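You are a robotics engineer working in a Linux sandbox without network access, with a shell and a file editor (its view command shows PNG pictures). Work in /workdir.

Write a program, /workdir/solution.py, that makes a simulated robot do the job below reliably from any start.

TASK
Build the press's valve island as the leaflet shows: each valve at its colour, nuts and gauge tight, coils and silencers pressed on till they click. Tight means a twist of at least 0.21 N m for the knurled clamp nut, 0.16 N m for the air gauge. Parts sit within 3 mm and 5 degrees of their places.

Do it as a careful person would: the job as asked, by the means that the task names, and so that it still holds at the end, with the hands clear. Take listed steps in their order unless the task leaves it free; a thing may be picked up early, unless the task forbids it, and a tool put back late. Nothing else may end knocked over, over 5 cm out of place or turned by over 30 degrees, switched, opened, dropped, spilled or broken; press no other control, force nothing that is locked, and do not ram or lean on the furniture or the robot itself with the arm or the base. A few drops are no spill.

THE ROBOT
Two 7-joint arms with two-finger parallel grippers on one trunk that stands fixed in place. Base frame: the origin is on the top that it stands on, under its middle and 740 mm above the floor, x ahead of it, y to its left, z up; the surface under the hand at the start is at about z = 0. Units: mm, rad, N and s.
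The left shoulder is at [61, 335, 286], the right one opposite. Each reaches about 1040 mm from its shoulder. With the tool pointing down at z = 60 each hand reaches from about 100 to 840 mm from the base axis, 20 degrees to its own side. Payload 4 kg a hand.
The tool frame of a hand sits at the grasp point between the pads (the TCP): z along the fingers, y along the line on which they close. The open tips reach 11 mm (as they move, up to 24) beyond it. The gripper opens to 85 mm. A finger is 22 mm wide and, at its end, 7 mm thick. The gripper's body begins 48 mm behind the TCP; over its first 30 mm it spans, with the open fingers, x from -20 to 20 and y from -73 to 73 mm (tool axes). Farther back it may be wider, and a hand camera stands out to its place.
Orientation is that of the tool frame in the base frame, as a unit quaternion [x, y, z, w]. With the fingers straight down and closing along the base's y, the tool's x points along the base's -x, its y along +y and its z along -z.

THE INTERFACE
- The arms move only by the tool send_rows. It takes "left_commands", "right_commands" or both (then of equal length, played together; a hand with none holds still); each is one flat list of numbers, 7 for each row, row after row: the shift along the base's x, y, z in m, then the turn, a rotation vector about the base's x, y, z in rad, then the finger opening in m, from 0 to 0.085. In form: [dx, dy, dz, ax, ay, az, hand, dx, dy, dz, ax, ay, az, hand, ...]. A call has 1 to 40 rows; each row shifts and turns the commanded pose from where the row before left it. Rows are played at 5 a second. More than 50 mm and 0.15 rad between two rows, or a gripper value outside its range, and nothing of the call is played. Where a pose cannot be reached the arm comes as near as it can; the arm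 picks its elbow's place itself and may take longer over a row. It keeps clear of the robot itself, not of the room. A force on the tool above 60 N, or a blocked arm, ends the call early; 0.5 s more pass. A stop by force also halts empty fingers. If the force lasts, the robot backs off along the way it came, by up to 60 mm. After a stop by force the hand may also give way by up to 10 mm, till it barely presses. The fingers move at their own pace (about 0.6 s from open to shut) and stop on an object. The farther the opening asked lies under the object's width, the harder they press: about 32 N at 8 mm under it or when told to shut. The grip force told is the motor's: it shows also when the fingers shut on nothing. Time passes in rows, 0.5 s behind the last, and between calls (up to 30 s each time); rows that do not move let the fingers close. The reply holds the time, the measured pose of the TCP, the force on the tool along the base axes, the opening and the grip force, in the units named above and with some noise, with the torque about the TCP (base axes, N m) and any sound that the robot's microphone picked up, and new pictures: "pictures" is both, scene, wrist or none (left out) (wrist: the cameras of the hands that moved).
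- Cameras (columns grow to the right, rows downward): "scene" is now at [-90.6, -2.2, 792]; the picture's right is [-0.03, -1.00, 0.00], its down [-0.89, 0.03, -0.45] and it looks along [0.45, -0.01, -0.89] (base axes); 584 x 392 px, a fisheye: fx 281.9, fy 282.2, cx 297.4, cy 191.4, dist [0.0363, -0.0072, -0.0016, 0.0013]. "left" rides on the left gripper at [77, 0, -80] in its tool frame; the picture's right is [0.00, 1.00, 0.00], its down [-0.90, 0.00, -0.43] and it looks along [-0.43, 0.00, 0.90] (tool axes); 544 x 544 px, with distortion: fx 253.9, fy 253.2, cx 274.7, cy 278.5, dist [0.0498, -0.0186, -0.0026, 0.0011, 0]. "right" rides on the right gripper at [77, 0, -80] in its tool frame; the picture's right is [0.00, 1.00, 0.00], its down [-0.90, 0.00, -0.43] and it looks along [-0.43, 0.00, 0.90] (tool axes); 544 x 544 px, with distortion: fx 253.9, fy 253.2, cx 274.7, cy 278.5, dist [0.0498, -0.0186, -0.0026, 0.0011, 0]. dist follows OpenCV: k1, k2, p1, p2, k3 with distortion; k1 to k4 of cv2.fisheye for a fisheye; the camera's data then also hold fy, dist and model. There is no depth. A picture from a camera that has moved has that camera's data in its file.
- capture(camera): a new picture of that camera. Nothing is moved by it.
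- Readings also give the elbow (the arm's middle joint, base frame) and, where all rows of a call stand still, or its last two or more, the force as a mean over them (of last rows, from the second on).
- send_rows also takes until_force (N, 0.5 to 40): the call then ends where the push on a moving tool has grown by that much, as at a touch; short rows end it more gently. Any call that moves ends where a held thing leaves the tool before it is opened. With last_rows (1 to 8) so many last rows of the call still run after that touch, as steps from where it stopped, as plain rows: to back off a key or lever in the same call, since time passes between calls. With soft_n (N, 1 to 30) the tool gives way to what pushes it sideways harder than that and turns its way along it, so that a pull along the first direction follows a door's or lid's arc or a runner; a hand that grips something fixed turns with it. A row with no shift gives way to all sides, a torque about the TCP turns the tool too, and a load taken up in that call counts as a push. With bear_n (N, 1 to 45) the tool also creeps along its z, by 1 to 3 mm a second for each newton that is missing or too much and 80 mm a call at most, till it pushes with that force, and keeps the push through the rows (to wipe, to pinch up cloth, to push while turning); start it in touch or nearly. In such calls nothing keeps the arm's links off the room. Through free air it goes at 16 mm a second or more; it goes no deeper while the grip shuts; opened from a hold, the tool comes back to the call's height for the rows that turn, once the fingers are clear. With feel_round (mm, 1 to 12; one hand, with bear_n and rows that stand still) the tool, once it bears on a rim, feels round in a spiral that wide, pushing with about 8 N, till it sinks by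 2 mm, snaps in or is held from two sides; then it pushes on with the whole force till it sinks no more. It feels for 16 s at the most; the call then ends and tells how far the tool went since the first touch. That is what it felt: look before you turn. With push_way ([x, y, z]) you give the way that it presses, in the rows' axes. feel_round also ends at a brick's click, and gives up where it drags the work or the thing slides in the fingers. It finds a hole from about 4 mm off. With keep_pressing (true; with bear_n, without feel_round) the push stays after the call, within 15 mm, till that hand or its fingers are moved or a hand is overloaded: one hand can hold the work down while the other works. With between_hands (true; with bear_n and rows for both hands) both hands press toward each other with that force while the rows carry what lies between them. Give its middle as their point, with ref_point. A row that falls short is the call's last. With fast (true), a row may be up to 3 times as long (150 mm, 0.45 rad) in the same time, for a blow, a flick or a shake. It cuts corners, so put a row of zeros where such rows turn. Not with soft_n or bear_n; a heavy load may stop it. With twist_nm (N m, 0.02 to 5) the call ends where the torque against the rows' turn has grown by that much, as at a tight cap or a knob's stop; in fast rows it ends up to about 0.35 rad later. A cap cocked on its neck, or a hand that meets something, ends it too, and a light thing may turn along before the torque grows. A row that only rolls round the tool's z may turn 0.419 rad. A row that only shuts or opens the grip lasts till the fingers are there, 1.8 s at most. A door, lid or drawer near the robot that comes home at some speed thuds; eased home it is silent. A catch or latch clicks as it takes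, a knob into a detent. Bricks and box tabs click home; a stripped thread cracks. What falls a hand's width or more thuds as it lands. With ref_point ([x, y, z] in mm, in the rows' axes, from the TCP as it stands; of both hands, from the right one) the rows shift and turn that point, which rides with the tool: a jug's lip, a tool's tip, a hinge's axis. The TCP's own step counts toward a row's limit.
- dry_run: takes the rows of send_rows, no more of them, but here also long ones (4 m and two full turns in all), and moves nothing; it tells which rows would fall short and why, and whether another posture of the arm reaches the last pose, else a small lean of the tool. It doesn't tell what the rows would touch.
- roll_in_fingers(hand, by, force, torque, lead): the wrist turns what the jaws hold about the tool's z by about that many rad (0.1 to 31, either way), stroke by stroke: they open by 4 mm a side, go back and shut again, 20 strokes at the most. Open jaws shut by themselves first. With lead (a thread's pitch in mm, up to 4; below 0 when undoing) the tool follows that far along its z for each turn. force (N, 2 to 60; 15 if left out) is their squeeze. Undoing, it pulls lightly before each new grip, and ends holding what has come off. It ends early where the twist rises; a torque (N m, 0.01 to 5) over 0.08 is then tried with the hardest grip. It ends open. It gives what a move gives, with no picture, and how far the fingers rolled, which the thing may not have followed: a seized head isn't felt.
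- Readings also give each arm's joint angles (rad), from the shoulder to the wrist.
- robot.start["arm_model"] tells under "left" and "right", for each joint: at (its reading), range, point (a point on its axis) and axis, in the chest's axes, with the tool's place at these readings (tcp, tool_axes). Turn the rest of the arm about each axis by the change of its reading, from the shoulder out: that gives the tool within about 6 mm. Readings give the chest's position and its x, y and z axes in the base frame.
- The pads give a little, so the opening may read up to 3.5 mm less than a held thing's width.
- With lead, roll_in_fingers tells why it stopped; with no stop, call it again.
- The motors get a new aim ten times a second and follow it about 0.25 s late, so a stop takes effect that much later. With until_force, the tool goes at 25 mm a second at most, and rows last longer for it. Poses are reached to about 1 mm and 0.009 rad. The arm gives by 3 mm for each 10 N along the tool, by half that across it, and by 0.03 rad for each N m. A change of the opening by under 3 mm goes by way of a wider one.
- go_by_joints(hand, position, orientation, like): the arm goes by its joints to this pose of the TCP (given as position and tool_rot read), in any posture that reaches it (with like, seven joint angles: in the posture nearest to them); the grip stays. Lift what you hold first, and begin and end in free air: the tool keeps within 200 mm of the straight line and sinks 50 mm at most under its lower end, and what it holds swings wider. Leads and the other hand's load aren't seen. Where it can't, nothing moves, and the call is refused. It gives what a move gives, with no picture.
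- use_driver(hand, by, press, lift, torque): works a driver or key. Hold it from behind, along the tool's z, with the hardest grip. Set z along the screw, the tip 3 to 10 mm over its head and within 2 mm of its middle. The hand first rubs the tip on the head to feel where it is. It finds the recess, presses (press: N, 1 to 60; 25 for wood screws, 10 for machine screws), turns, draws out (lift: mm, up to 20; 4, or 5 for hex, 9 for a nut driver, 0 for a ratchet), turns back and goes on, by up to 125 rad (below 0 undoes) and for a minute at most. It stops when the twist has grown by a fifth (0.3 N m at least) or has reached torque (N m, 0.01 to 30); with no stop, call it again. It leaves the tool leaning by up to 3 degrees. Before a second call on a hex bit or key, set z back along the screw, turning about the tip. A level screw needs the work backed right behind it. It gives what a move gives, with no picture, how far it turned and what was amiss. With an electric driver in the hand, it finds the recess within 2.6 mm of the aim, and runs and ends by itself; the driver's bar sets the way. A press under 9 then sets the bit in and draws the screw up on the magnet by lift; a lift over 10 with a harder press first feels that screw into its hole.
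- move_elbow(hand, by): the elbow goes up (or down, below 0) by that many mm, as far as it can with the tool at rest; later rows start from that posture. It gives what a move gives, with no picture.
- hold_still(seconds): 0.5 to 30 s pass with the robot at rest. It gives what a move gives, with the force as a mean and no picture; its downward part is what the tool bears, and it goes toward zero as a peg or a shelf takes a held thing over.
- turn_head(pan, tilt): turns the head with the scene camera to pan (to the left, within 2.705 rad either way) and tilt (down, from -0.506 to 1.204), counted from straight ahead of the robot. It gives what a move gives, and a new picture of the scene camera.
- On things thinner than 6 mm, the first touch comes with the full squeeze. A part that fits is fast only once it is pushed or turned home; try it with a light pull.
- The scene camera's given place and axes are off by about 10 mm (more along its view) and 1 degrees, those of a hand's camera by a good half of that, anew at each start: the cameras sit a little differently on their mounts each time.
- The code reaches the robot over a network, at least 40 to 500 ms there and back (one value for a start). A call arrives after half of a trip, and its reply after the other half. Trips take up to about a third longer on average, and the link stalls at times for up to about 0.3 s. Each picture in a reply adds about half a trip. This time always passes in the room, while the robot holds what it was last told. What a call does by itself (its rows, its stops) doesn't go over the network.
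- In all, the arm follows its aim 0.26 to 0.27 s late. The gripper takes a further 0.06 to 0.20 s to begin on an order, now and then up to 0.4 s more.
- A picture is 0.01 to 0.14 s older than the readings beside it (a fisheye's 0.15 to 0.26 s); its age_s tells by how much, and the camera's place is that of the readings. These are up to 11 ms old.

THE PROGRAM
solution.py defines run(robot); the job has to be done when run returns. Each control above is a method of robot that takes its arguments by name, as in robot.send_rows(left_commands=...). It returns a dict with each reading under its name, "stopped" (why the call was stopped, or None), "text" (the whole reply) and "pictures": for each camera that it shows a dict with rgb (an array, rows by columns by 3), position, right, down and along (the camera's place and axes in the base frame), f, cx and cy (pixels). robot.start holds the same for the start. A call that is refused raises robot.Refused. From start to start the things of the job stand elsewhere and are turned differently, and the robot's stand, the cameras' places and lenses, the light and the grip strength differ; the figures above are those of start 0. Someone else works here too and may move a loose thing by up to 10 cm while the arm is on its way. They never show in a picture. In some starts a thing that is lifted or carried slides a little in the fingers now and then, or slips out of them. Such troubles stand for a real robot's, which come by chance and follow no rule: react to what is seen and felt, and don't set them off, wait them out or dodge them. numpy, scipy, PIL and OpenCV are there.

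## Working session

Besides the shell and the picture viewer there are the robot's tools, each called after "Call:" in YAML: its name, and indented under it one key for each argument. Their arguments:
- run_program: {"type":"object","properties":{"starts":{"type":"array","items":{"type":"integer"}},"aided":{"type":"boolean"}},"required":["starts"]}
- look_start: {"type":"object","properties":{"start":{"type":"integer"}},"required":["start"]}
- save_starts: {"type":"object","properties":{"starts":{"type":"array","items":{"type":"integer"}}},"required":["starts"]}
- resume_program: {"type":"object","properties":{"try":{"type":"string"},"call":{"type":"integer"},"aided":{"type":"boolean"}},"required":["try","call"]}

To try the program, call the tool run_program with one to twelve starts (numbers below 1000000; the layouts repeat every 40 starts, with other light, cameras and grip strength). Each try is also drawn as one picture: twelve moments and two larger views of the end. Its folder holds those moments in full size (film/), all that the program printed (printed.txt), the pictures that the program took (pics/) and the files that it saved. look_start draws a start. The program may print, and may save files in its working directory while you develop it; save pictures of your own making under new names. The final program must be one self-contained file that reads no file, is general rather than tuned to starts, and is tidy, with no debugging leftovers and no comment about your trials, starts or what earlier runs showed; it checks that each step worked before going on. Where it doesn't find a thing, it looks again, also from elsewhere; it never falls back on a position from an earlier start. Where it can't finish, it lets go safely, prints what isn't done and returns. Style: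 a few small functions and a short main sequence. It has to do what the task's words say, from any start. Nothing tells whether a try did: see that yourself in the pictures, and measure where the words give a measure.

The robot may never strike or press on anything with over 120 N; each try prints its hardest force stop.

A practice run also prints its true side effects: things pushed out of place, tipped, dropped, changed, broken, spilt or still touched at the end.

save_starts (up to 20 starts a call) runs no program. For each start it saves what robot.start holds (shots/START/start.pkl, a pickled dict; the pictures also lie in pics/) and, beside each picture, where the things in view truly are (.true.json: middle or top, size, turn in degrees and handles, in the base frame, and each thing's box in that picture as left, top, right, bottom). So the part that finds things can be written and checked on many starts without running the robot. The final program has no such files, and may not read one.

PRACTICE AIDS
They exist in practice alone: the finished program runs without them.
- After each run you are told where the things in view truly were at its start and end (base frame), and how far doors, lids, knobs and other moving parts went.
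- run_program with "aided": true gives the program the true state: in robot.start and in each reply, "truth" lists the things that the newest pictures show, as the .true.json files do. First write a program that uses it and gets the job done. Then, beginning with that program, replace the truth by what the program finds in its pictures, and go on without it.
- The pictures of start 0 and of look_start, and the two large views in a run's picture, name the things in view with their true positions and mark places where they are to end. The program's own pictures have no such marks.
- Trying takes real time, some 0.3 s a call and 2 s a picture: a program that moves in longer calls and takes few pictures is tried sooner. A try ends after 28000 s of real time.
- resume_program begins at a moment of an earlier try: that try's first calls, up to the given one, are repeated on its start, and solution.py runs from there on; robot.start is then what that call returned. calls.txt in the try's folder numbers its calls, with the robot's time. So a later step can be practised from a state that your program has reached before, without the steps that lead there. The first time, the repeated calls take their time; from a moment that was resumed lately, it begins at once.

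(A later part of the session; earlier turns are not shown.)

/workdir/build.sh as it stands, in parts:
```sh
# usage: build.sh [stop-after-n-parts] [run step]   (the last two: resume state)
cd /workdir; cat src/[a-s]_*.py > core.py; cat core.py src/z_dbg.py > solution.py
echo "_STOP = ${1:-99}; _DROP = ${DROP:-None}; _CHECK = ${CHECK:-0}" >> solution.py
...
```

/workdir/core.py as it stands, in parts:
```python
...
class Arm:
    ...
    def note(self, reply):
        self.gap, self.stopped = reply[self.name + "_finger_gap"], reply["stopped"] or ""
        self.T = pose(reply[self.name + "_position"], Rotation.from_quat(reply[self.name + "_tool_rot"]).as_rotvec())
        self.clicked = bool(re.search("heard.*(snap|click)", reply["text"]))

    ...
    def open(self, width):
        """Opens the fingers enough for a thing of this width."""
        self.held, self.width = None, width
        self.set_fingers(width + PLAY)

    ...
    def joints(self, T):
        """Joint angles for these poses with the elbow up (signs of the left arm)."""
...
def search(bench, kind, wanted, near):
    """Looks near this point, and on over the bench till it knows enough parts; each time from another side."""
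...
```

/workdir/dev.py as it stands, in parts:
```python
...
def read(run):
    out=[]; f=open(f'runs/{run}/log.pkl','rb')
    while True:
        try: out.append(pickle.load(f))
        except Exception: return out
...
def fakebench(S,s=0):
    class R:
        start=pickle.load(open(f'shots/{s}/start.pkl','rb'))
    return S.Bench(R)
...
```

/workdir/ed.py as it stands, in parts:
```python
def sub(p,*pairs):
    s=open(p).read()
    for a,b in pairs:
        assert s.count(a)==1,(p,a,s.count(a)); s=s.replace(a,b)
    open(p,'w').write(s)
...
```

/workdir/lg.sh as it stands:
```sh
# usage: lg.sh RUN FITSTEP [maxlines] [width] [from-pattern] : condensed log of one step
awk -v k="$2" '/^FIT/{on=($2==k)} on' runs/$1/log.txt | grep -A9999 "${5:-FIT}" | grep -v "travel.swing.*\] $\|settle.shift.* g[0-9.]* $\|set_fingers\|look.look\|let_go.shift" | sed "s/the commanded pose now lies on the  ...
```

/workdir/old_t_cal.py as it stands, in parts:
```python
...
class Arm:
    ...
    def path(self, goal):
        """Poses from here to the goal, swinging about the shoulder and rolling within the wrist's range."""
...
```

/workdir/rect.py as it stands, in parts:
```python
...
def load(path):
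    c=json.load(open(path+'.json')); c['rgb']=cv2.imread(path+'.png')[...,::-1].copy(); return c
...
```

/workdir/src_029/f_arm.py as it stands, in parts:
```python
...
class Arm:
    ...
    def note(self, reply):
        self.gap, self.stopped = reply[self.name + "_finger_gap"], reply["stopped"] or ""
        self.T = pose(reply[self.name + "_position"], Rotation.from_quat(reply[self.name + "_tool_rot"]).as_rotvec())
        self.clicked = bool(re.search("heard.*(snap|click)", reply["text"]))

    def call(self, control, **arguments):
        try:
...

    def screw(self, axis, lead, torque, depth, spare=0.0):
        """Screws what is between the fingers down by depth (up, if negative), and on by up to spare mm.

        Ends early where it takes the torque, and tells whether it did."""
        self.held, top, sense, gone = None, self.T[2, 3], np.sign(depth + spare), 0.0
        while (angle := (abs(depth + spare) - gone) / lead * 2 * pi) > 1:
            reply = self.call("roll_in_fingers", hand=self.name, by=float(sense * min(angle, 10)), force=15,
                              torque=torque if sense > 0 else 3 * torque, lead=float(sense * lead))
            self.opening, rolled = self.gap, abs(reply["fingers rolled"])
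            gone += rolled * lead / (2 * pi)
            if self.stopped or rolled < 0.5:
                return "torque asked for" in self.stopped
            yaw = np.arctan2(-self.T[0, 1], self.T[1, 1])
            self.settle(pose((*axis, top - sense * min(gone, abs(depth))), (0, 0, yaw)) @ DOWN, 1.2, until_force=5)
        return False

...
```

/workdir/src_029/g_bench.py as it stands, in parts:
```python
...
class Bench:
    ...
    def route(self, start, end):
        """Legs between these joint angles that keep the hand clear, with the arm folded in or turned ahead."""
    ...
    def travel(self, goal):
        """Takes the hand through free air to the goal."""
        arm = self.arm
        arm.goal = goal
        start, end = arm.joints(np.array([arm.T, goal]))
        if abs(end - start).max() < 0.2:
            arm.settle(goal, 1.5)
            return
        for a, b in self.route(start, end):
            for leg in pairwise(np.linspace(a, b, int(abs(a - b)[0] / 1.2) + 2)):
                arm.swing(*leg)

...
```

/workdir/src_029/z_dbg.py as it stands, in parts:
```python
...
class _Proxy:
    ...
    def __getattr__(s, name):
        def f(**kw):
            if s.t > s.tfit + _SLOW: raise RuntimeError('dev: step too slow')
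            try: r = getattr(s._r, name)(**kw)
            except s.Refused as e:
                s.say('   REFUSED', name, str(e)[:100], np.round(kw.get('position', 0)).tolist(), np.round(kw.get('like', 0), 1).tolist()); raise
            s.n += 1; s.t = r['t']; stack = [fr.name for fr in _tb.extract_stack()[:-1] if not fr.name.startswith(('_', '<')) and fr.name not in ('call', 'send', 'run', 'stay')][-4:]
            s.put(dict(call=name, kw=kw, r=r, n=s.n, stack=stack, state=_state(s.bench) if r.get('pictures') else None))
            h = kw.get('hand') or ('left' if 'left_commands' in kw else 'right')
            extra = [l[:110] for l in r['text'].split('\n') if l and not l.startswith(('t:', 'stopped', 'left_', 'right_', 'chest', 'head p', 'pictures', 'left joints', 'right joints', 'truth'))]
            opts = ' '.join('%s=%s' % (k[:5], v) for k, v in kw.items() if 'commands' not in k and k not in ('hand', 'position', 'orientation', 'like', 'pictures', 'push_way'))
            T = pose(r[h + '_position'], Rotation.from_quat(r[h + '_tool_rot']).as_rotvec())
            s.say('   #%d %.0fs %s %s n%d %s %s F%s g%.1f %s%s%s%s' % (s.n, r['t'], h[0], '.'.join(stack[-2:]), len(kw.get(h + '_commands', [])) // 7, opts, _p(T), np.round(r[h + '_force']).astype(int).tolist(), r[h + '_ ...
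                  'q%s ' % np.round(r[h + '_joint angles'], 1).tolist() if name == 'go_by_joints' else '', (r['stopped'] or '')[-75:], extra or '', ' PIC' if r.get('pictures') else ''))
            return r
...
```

```bash
cd /workdir; cat > t60.py <<'P'
"sag of joint moves from the real posture against the planned one"
from rv import *
import glob,pickle,os
np.set_printoptions(precision=2)
def tool(a,q):
    t,p=S.turned,S.pose
    return (p(a.shoulder) @ t("z", -q[..., 0]) @ t("y", q[..., 1]) @ p((0, 0, S.UPPER_ARM)) @ t("z", SG*q[...,2])
                @ t("y", q[..., 3]) @ p((0, 0, S.FOREARM)) @ t("z", q[..., 4]) @ t("y", q[..., 5])
                @ t("z", q[..., 6] + np.pi) @ p((0, 0, S.HAND)))
b=fakebench(S); rows=[]
if not os.path.exists('t60.pkl'):
    for d in sorted(glob.glob('runs/02[689]_*')):
        run=d[5:]; prev=None
        for l in read(run):
            if l['call']=='fit': continue
            l['r'].pop('pictures',None)
            if l['call']=='go_by_joints' and prev: rows.append((run,l['n'],l['kw'],prev['r'],l['r'],prev['stack']))
            prev=l
    pickle.dump(rows,open('t60.pkl','wb'))
rows=pickle.load(open('t60.pkl','rb')); print(len(rows))
for SG in (1,-1):
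    e=[]
    for run,n,kw,r0,r1,st in rows:
        a=b.arms[kw['hand']=='right']; sg=np.resize([a.side,1],7); q0=np.array(r0[a.name+'_joint angles'])*sg
        if abs(q0[2])>0.5: e.append(tool(a,q0)[:3,3]-r0[a.name+'_position'])
    print(SG,len(e),np.abs(e).max(0),np.abs(e).mean(0))
    if np.abs(e).max()<60: good=SG
SG=good; out=[]
for run,n,kw,r0,r1,st in rows:
    a=b.arms[kw['hand']=='right']; sg=np.resize([a.side,1],7); q0=np.array(r0[a.name+'_joint angles'])*sg; q1=np.array(kw['like'])*sg
    a.note(r0); m0=a.joints(a.T)
    P=tool(a,np.linspace(q0,q1,30)); M=tool(a,np.linspace(m0,q1,30))
    P[:,:3,3]+=np.linspace(1,0,30)[:,None]*(a.T[:3,3]-P[0,:3,3])
    out.append(((M[:,2,3]-P[:,2,3]).max(),P[:,2,3].min()-min(a.T[2,3],kw['position'][2]),np.linalg.norm((M-P)[:,:2,3],axis=1).max(),q0[2],abs(q0-m0)[6],run,n,a.T[2,3]))
out.sort(key=lambda o:-o[0])
for o in out[:40]: print('below plan %.0f, dip %.0f, aside %.0f, q2 %.2f dq6 %.1f %s #%d z%.0f'%o)
q2=np.array([abs(o[3]) for o in out]); s=np.array([o[0] for o in out])
for lo,hi in ((0,.2),(.2,.4),(.4,.6),(.6,.9),(.9,1.3),(1.3,3)):
    m=(q2>=lo)&(q2<hi); print(lo,hi,m.sum(),s[m].max(initial=0).round(),s[m].mean().round())
P
time python3 t60.py
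```

```text
4073
1 93 [15.68 14.66 11.78] [8.18 6.18 4.91]
-1 93 [652.2  751.32 568.75] [322.87 373.59 131.05]
below plan 93, dip -70, aside 111, q2 -1.83 dq6 5.0 026_start58 #450 z150
below plan 84, dip -62, aside 84, q2 -1.68 dq6 5.1 026_start44 #260 z150
below plan 68, dip -45, aside 62, q2 -1.56 dq6 5.3 028_start81 #250 z149
below plan 66, dip -43, aside 60, q2 -1.55 dq6 5.3 029_start121 #256 z150
below plan 59, dip -45, aside 72, q2 -1.69 dq6 1.1 028_start86 #272 z149
below plan 50, dip -42, aside 61, q2 -1.58 dq6 5.2 028_start81 #289 z150
below plan 49, dip -20, aside 73, q2 -1.67 dq6 5.1 028_start83 #264 z149
below plan 48, dip -19, aside 102, q2 -1.91 dq6 4.9 029_start107 #360 z148
below plan 48, dip -44, aside 97, q2 -1.93 dq6 5.0 029_start80 #326 z150
below plan 47, dip -19, aside 84, q2 -1.79 dq6 5.0 028_start97 #312 z150
below plan 47, dip -19, aside 80, q2 -1.76 dq6 5.0 029_start108 #335 z150
below plan 47, dip -19, aside 81, q2 -1.77 dq6 5.0 028_start91 #274 z151
below plan 43, dip -16, aside 64, q2 -1.65 dq6 5.1 026_start62 #356 z149
below plan 43, dip -24, aside 34, q2 -1.53 dq6 0.9 028_start86 #301 z150
below plan 43, dip -39, aside 70, q2 -1.66 dq6 1.1 028_start97 #86 z148
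below plan 42, dip -15, aside 60, q2 -1.63 dq6 5.2 029_start103 #307 z151
below plan 39, dip -12, aside 52, q2 -1.56 dq6 5.3 026_start54 #331 z151
below plan 37, dip -35, aside 9, q2 1.49 dq6 0.6 029_start106 #2 z338
below plan 35, dip -18, aside 11, q2 1.39 dq6 0.6 026_start45 #2 z296
below plan 35, dip -31, aside 9, q2 1.44 dq6 0.6 026_start55 #2 z334
below plan 35, dip -31, aside 44, q2 -1.50 dq6 5.4 028_start82 #296 z149
below plan 34, dip -8, aside 42, q2 -1.40 dq6 5.4 028_start87 #261 z149
below plan 33, dip -9, aside 79, q2 1.75 dq6 0.8 026_start49 #226 z130
below plan 33, dip -9, aside 31, q2 -1.17 dq6 5.6 029_start130 #336 z150
below plan 32, dip -26, aside 29, q2 -1.20 dq6 0.7 029_start106 #382 z150
below plan 31, dip -31, aside 35, q2 -1.15 dq6 0.7 026_start49 #364 z150
below plan 31, dip -31, aside 51, q2 -1.51 dq6 1.0 029_start121 #290 z149
below plan 29, dip -26, aside 36, q2 -1.43 dq6 0.8 028_start83 #286 z150
below plan 28, dip -25, aside 5, q2 1.32 dq6 0.5 026_start48 #2 z343
below plan 27, dip -3, aside 32, q2 -1.21 dq6 0.8 028_start92 #330 z149
below plan 27, dip -2, aside 29, q2 -1.13 dq6 0.7 029_start80 #299 z150
below plan 26, dip -3, aside 32, q2 -1.27 dq6 0.8 028_start82 #266 z149
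below plan 26, dip -22, aside 38, q2 -1.77 dq6 0.9 026_start55 #302 z150
below plan 23, dip -18, aside 4, q2 1.54 dq6 0.4 026_start61 #2 z330
below plan 23, dip -19, aside 25, q2 -1.41 dq6 0.7 026_start58 #490 z149
below plan 21, dip -13, aside 2, q2 1.28 dq6 0.4 028_start80 #2 z356
below plan 21, dip -13, aside 2, q2 1.28 dq6 0.4 029_start80 #2 z356
below plan 21, dip -9, aside 2, q2 1.28 dq6 0.4 028_start83 #2 z364
below plan 21, dip -14, aside 4, q2 1.12 dq6 0.4 028_start87 #3 z330
below plan 20, dip -16, aside 24, q2 -1.06 dq6 0.7 026_start58 #473 z150
0 0.2 3914 2.0 0.0
0.2 0.4 57 4.0 1.0
0.4 0.6 24 7.0 4.0
0.6 0.9 24 16.0 7.0
0.9 1.3 23 33.0 18.0
1.3 3 31 93.0 43.0
real	0m12.092s
user	0m4.122s
sys	0m2.375s
```

```bash
cd /workdir; grep -h "turns too hard" runs/02[689]*/log.txt | wc -l; for d in runs/02[689]*; do n=$(grep -c "turns too hard" $d/log.txt); m=$(grep -c "lead=-" $d/log.txt); [ "$n$m" != 00 ] && echo $d hard $n undo $m; done; echo; sh lg.sh 029_start130 11 40 200 | grep "screw\|onseat\|TROU\|FIT"; echo;  sh lg.sh 029_start130 12 40 200 | grep "screw\|onseat\|TROU\|FIT"; echo; sh lg.sh 029_start130 16 40 200
```

```text
11
runs/026_start44 hard 1 undo 0
runs/026_start48 hard 1 undo 0
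runs/026_start49 hard 1 undo 0
runs/026_start58 hard 1 undo 0
runs/026_start64 hard 1 undo 0
runs/028_start83 hard 1 undo 0
runs/028_start91 hard 1 undo 0
runs/029_start106 hard 1 undo 1
runs/029_start107 hard 1 undo 0
runs/029_start121 hard 1 undo 0
runs/029_start130 hard 1 undo 0

FIT 11 clamp nut call 284 t 1033
 onseat [0.0, 0.0, 7.2]
TROUBLE Failed it does not sit right
   #311 1153s l screw_home.screw n0 by=10.0  (211.1 -299.5 117.7 y-123 t-1) F[-1, 0, 0] g41.9 ['fingers rolled: 10.001', 'strokes: 4']
   #313 1211s l screw_home.screw n0 by=10.0  (211.2 -300.1 115.1 y24 t-1) F[0, 0, 0] g41.7 ['fingers rolled: 10.001', 'strokes: 5']
   #314 1258s l screw_home.screw n0 by=10.0  (211.2 -300.2 112.8 y-9 t-1) F[0, 0, 1] g41.7 ['fingers rolled: 10.001', 'strokes: 5']
   #316 1317s l screw_home.screw n0 by=10.0  (211.0 -299.8 111.6 y-133 t-0) F[1, 1, 1] g41.0 ['fingers rolled: 10.001', 'strokes: 7']
   #317 1351s l screw_home.screw n0 by=10.0  (210.7 -299.9 111.2 y-34 t-1) F[0, 0, 0] g42.6  torque asked for['fingers rolled: 1.274', 'strokes: 4']
 onseat [0.0, 0.0, -0.1]

FIT 12 clamp nut call 320 t 1355
   #325 1389s l screw_home.screw n0 by=10.0  (211.4 -99.7 109.5 y78 t-0) F[0, 1, 0] g42.0 it turns too hard, or the strokes slip, at about 0.21 N m['fingers rolled: 4.311', 'strokes: 3']
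 onseat [0.0, 0.0, 0.7]
TROUBLE Failed it does not sit right
   #332 1462s l screw_home.screw n0 by=10.0  (211.0 -99.1 113.7 y96 t-0) F[0, 1, 0] g41.7  torque asked for['fingers rolled: 8.831', 'strokes: 5']
 onseat [0.0, 0.0, 0.2]
FIT 12 coil call 335 t 1467
 onseat [0.0, 0.0, 0.6]

FIT 16 silencer call 428 t 1736
 plan silencer (305.1 -519.7 4.0 y0 t0) q0.78 right w 16 (308.2 -521.6 52.1 y-30 t-15)
 seen silencer 305,-519 t0 q0.76; silencer 315,-279 t0 q0.86
 plan silencer (305.3 -519.8 4.0 y-0 t0) q0.76 right w 16 (308.4 -521.7 52.1 y-30 t-15)
 exam (305.1 -519.8 4.0 y-0 t0) q0.59 moved [-0.2, -0.0, 0.0]
   #435 1755s r rise.shift n5  (307.7 -521.6 173.7 y-30 t-15) F[0, 0, 0] g15.5 
   #436 1758s r travel.swing n0  (256.1 -361.6 173.2 y-15 t-15) F[1, 0, 0] g6.8 q[-0.2, 0.2, 0.0, 2.2, -0.0, 1.0, -0.1] ): the held thing left the tool['heard: thud']
TROUBLE Lost it slipped out of the fingers
 onseat None
TROUBLE Failed it does not sit right
 seen silencer 314,-369 t89 q0.99; silencer 315,-280 t0 q0.93
 plan silencer (315.7 -280.6 0.0 y0 t0) q0.93 right w 16 (319.4 -280.6 48.1 y0 t-15)
 seen silencer 313,-369 t89 q0.87; silencer 315,-279 t0 q0.98
 plan silencer (315.3 -280.0 0.0 y0 t0) q0.98 right w 16 (318.9 -279.0 48.1 y15 t-15)
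 exam (315.2 -279.9 0.0 y0 t0) q0.75 moved [-0.2, 0.0, 0.0]
   #455 1816s r rise.shift n5  (319.0 -278.8 172.8 y15 t-15) F[0, 1, 0] g15.1 
 held (249.5 -357.6 125.2 y-15 t0) q0.76 in hand [2.9, -0.0, 23.9]
   #459 1827s r push_home.shift n14 until=4 (253.3 -358.2 83.5 y0 t-15) F[-1, 0, 0] g15.1 TOUCH['heard: snap']
   #462 1832s r rise.shift n2  (256.6 -356.8 153.1 y0 t-14) F[0, -1, 0] g26.0 
 onseat [0.0, 0.0, -0.4]
```

```bash
cd /workdir
cat > solution.py <<'P'
import numpy as np
def run(robot):
    def show(tag, r, h):
        print(tag, round(r['t'],1), np.round(r[h+'_position'],1).tolist(), np.round(r[h+'_tool_rot'],3).tolist(), np.round(r[h+'_joint angles'],2).tolist(), np.round(r[h+'_elbow']).tolist(), r['stopped'], [l for l in r['text'].split('\n') if not l.startswith(('t:','left_','right_','chest','head'))])
    h='right'; show('start', robot.start, h)
    for by in (300, 300, -150, 300, -40, 200):
        try: show(by, robot.move_elbow(hand=h, by=by), h)
        except robot.Refused as e: print(by, 'refused', e)
    show('go', robot.go_by_joints(hand=h, position=[261,-200,220], orientation=[0,1,0,0], like=[0.58,0.1,0,2.36,0,0.68,2.04]), h)
    for k in range(3):
        show('roll', robot.roll_in_fingers(hand=h, by=10, force=15, torque=0.3, lead=1.25), h)
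        try: show('up', robot.move_elbow(hand=h, by=200), h)
        except robot.Refused as e: print('refused', e)
P
sed -n '/#22[2-7] /p' runs/026_start49/log.txt | cut -c1-200
```

```text
   #222 670s r look.look n2  (137.2 278.2 36.7 y-14 t-15) F[0, -1, 0] g66.0  PIC
   #223 671s r settle.shift n1 until=5 (137.3 278.8 35.2 y-14 t-15) F[0, 0, 0] g66.0 
   #224 673s r grip.set_fingers n3  (137.5 278.8 35.1 y-14 t-15) F[0, 0, 0] g56.0 
   #225 674s r rise.shift n5  (136.7 278.9 130.5 y-14 t-15) F[0, 0, -1] g56.0 ['right hand out of reach, approached as far as the arm can: row 4 (row 4: the arm would meet the other arm; sho']
   #226 683s r travel.swing n0  (225.3 -218.7 159.6 y90 t-15) F[0, 0, -1] g56.0 q[0.8, 0.1, -0.1, 2.3, 0.2, 0.9, 0.5] 
   #227 684s r look.look n2  (225.3 -218.6 159.6 y90 t-15) F[0, 0, 0] g56.0  PIC
```

Call:
run_program:
  starts: [0]
  aided: true

```text
start 0: the program ran to its end; ended at 27 s after 13 calls; force stops 0; side effects: none; picture: runs/030_start0/film.png
truly, at the start (base frame, mm): throttle plate middle [263.0, 316.0, 6.0], turned -120.0 degrees; blue valve middle [598.0, 169.0, 24.0], turned 31.0 degrees; throttle plate middle [69.0, 162.0, 6.0], turned 31.0 degrees; red valve middle [396.0, 25.0, 24.0], turned -24.0 degrees; throttle plate middle [339.0, 332.0, 6.0], turned 149.0 degrees; green valve middle [338.0, 171.0, 24.0], turned -129.0 degrees; throttle plate middle [239.0, 401.0, 6.0], turned 44.0 degrees; yellow valve middle [413.0, 184.0, 24.0], turned 170.0 degrees; black clamp bar middle [474.0, 216.0, 5.0], turned -92.0 degrees; black coil middle [234.0, -362.0, 16.0], turned 75.0 degrees; black coil middle [251.0, -415.0, 16.0], turned -66.0 degrees; knurled clamp nut middle [447.0,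 -262.0, 7.0], turned 178.0 degrees; white silencer middle [388.0, -366.0, 24.0], turned 134.0 degrees; knurled clamp nut middle [458.0, -322.0, 7.0], turned 167.0 degrees; white silencer middle [304.0, -479.0, 24.0], turned -115.0 degrees; air gauge middle [355.0, -485.0, 28.0], turned -90.0 degrees
truly, at the end (base frame, mm): throttle plate middle [263.0, 316.0, 6.0], turned -120.0 degrees; blue valve middle [598.0, 169.0, 24.0], turned 31.0 degrees; throttle plate middle [69.0, 162.0, 6.0], turned 31.0 degrees; red valve middle [396.0, 25.0, 24.0], turned -24.0 degrees; throttle plate middle [339.0, 332.0, 6.0], turned 149.0 degrees; green valve middle [338.0, 171.0, 24.0], turned -129.0 degrees; throttle plate middle [239.0, 401.0, 6.0], turned 44.0 degrees; yellow valve middle [413.0, 184.0, 24.0], turned 170.0 degrees; black clamp bar middle [474.0, 216.0, 5.0], turned -92.0 degrees; black coil middle [234.0, -362.0, 16.0], turned 75.0 degrees; black coil middle [251.0, -415.0, 16.0], turned -66.0 degrees; black coil middle [136.0, -387.0, 16.0], turned -137.0 degrees; black coil middle [161.0, -437.0, 16.0], turned -165.0 degrees; knurled clamp nut middle [447.0, -262.0, 7.0], turned 178.0 degrees; white silencer middle [388.0, -366.0, 24.0], turned 134.0 degrees; knurled clamp nut middle [458.0, -322.0, 7.0], turned 167.0 degrees
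 [0.0, 1.0, 0.001, 0.001] [0.09, 0.38, -0.25, 1.43, 0.09, 1.34, 2.8] [213.0, -321.0, 678.0] None ['right hand out of reach, approached as far as the arm can: row 1']
300 3.4 [500.5, -212.1, 298.2] [0.0, 1.0, 0.001, 0.001] [0.09, 0.38, -0.25, 1.43, 0.09, 1.34, 2.8] [214.0, -321.0, 678.0] None ['right hand out of reach, approached as far as the arm can: row 1']
-150 7.0 [500.5, -212.0, 297.9] [0.0, 1.0, 0.002, 0.001] [-0.43, 0.97, -1.75, 1.41, 0.99, 1.81, 2.04] [368.0, -485.0, 528.0] None []
300 10.2 [500.5, -212.0, 298.2] [0.0, 1.0, 0.0, 0.0] [-0.07, 0.41, -0.5, 1.42, 0.2, 1.36, 2.71] [224.0, -350.0, 672.0] None ['right hand out of reach, approached as far as the arm can: row 1']
-40 12.3 [500.6, -212.3, 298.0] [0.0, 1.0, 0.001, 0.001] [-0.39, 0.6, -1.14, 1.41, 0.54, 1.47, 2.4] [272.0, -426.0, 634.0] None []
200 14.2 [500.4, -212.1, 298.3] [0.0, 1.0, 0.0, 0.001] [-0.11, 0.42, -0.57, 1.42, 0.23, 1.36, 2.68] [228.0, -357.0, 670.0] None ['right hand out of reach, approached as far as the arm can: row 1']
go 17.4 [261.2, -200.4, 220.0] [-0.002, 1.0, -0.001, 0.001] [0.86, -0.06, 0.28, 2.22, 0.02, 0.97, 2.55] [47.0, -351.0, 705.0] None []
roll 20.1 [261.3, -200.3, 219.8] [-0.002, 1.0, -0.001, 0.001] [0.86, -0.06, 0.28, 2.22, 0.02, 0.97, 2.55] [49.0, -351.0, 707.0] the jaws are shut, and hold nothing ['fingers rolled: 0.0', 'strokes: 0', 'stopped: the jaws are shut, and hold nothing']
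up 21.0 [261.3, -200.3, 219.8] [-0.002, 1.0, -0.001, 0.001] [0.86, -0.06, 0.28, 2.22, 0.02, 0.97, 2.55] [49.0, -351.0, 707.0] None ['right hand out of reach, approached as far as the arm can: row 1']
roll 23.1 [261.3, -200.3, 219.8] [-0.002, 1.0, -0.001, 0.001] [0.86, -0.06, 0.28, 2.22, 0.02, 0.97, 2.55] [49.0, -351.0, 707.0] the jaws are shut, and hold nothing ['fingers rolled: 0.0', 'strokes: 0', 'stopped: the jaws are shut, and hold nothing']
up 24.0 [261.3, -200.3, 219.8] [-0.002, 1.0, -0.001, 0.001] [0.86, -0.06, 0.28, 2.22, 0.02, 0.97, 2.55] [49.0, -351.0, 707.0] None ['right hand out of reach, approached as far as the arm can: row 1']
roll 26.1 [261.3, -200.3, 219.8] [-0.002, 1.0, -0.001, 0.001] [0.86, -0.06, 0.28, 2.22, 0.02, 0.97, 2.55] [49.0, -351.0, 707.0] the jaws are shut, and hold nothing ['fingers rolled: 0.0', 'strokes: 0', 'stopped: the jaws are shut, and hold nothing']
up 27.0 [261.3, -200.3, 219.8] [-0.002, 1.0, -0.001, 0.001] [0.86, -0.06, 0.28, 2.22, 0.02, 0.97, 2.55] [49.0, -351.0, 707.0] None ['right hand out of reach, approached as far as the arm can: row 1']
```

```bash
cd /workdir; python3 - <<'P'
from ed import *
sub('src/f_arm.py',
('''        self.clicked = bool(re.search("heard.*(snap|click)", reply["text"]))
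''','''        self.clicked = bool(re.search("heard.*(snap|click)", reply["text"]))
        self.swivel = reply[self.name + "_joint angles"][2]
'''),
('''    def screw(self, axis,''','''    def lift_elbow(self):
        """Brings the elbow back up where it has swung aside: from there the hand would dip on its next way."""
        if abs(self.swivel) > 0.6:
            self.call("move_elbow", hand=self.name, by=300)

    def screw(self, axis,'''),
('''            yaw = np.arctan2(-self.T[0, 1], self.T[1, 1])
''','''            self.lift_elbow()
            yaw = np.arctan2(-self.T[0, 1], self.T[1, 1])
'''))
sub('src/g_bench.py',('''            return
        for a, b in self.route(start, end):''','''            return
        arm.lift_elbow()
        for a, b in self.route(start, end):'''))
sub('src/z_dbg.py',("if name == 'go_by_joints' else ''","if name in ('go_by_joints', 'move_elbow', 'roll_in_fingers') else ''"))
P
sh build.sh; awk 'length>120' src/[a-s]_*.py; python3 -c "import core"
```

```text
(no output)
```

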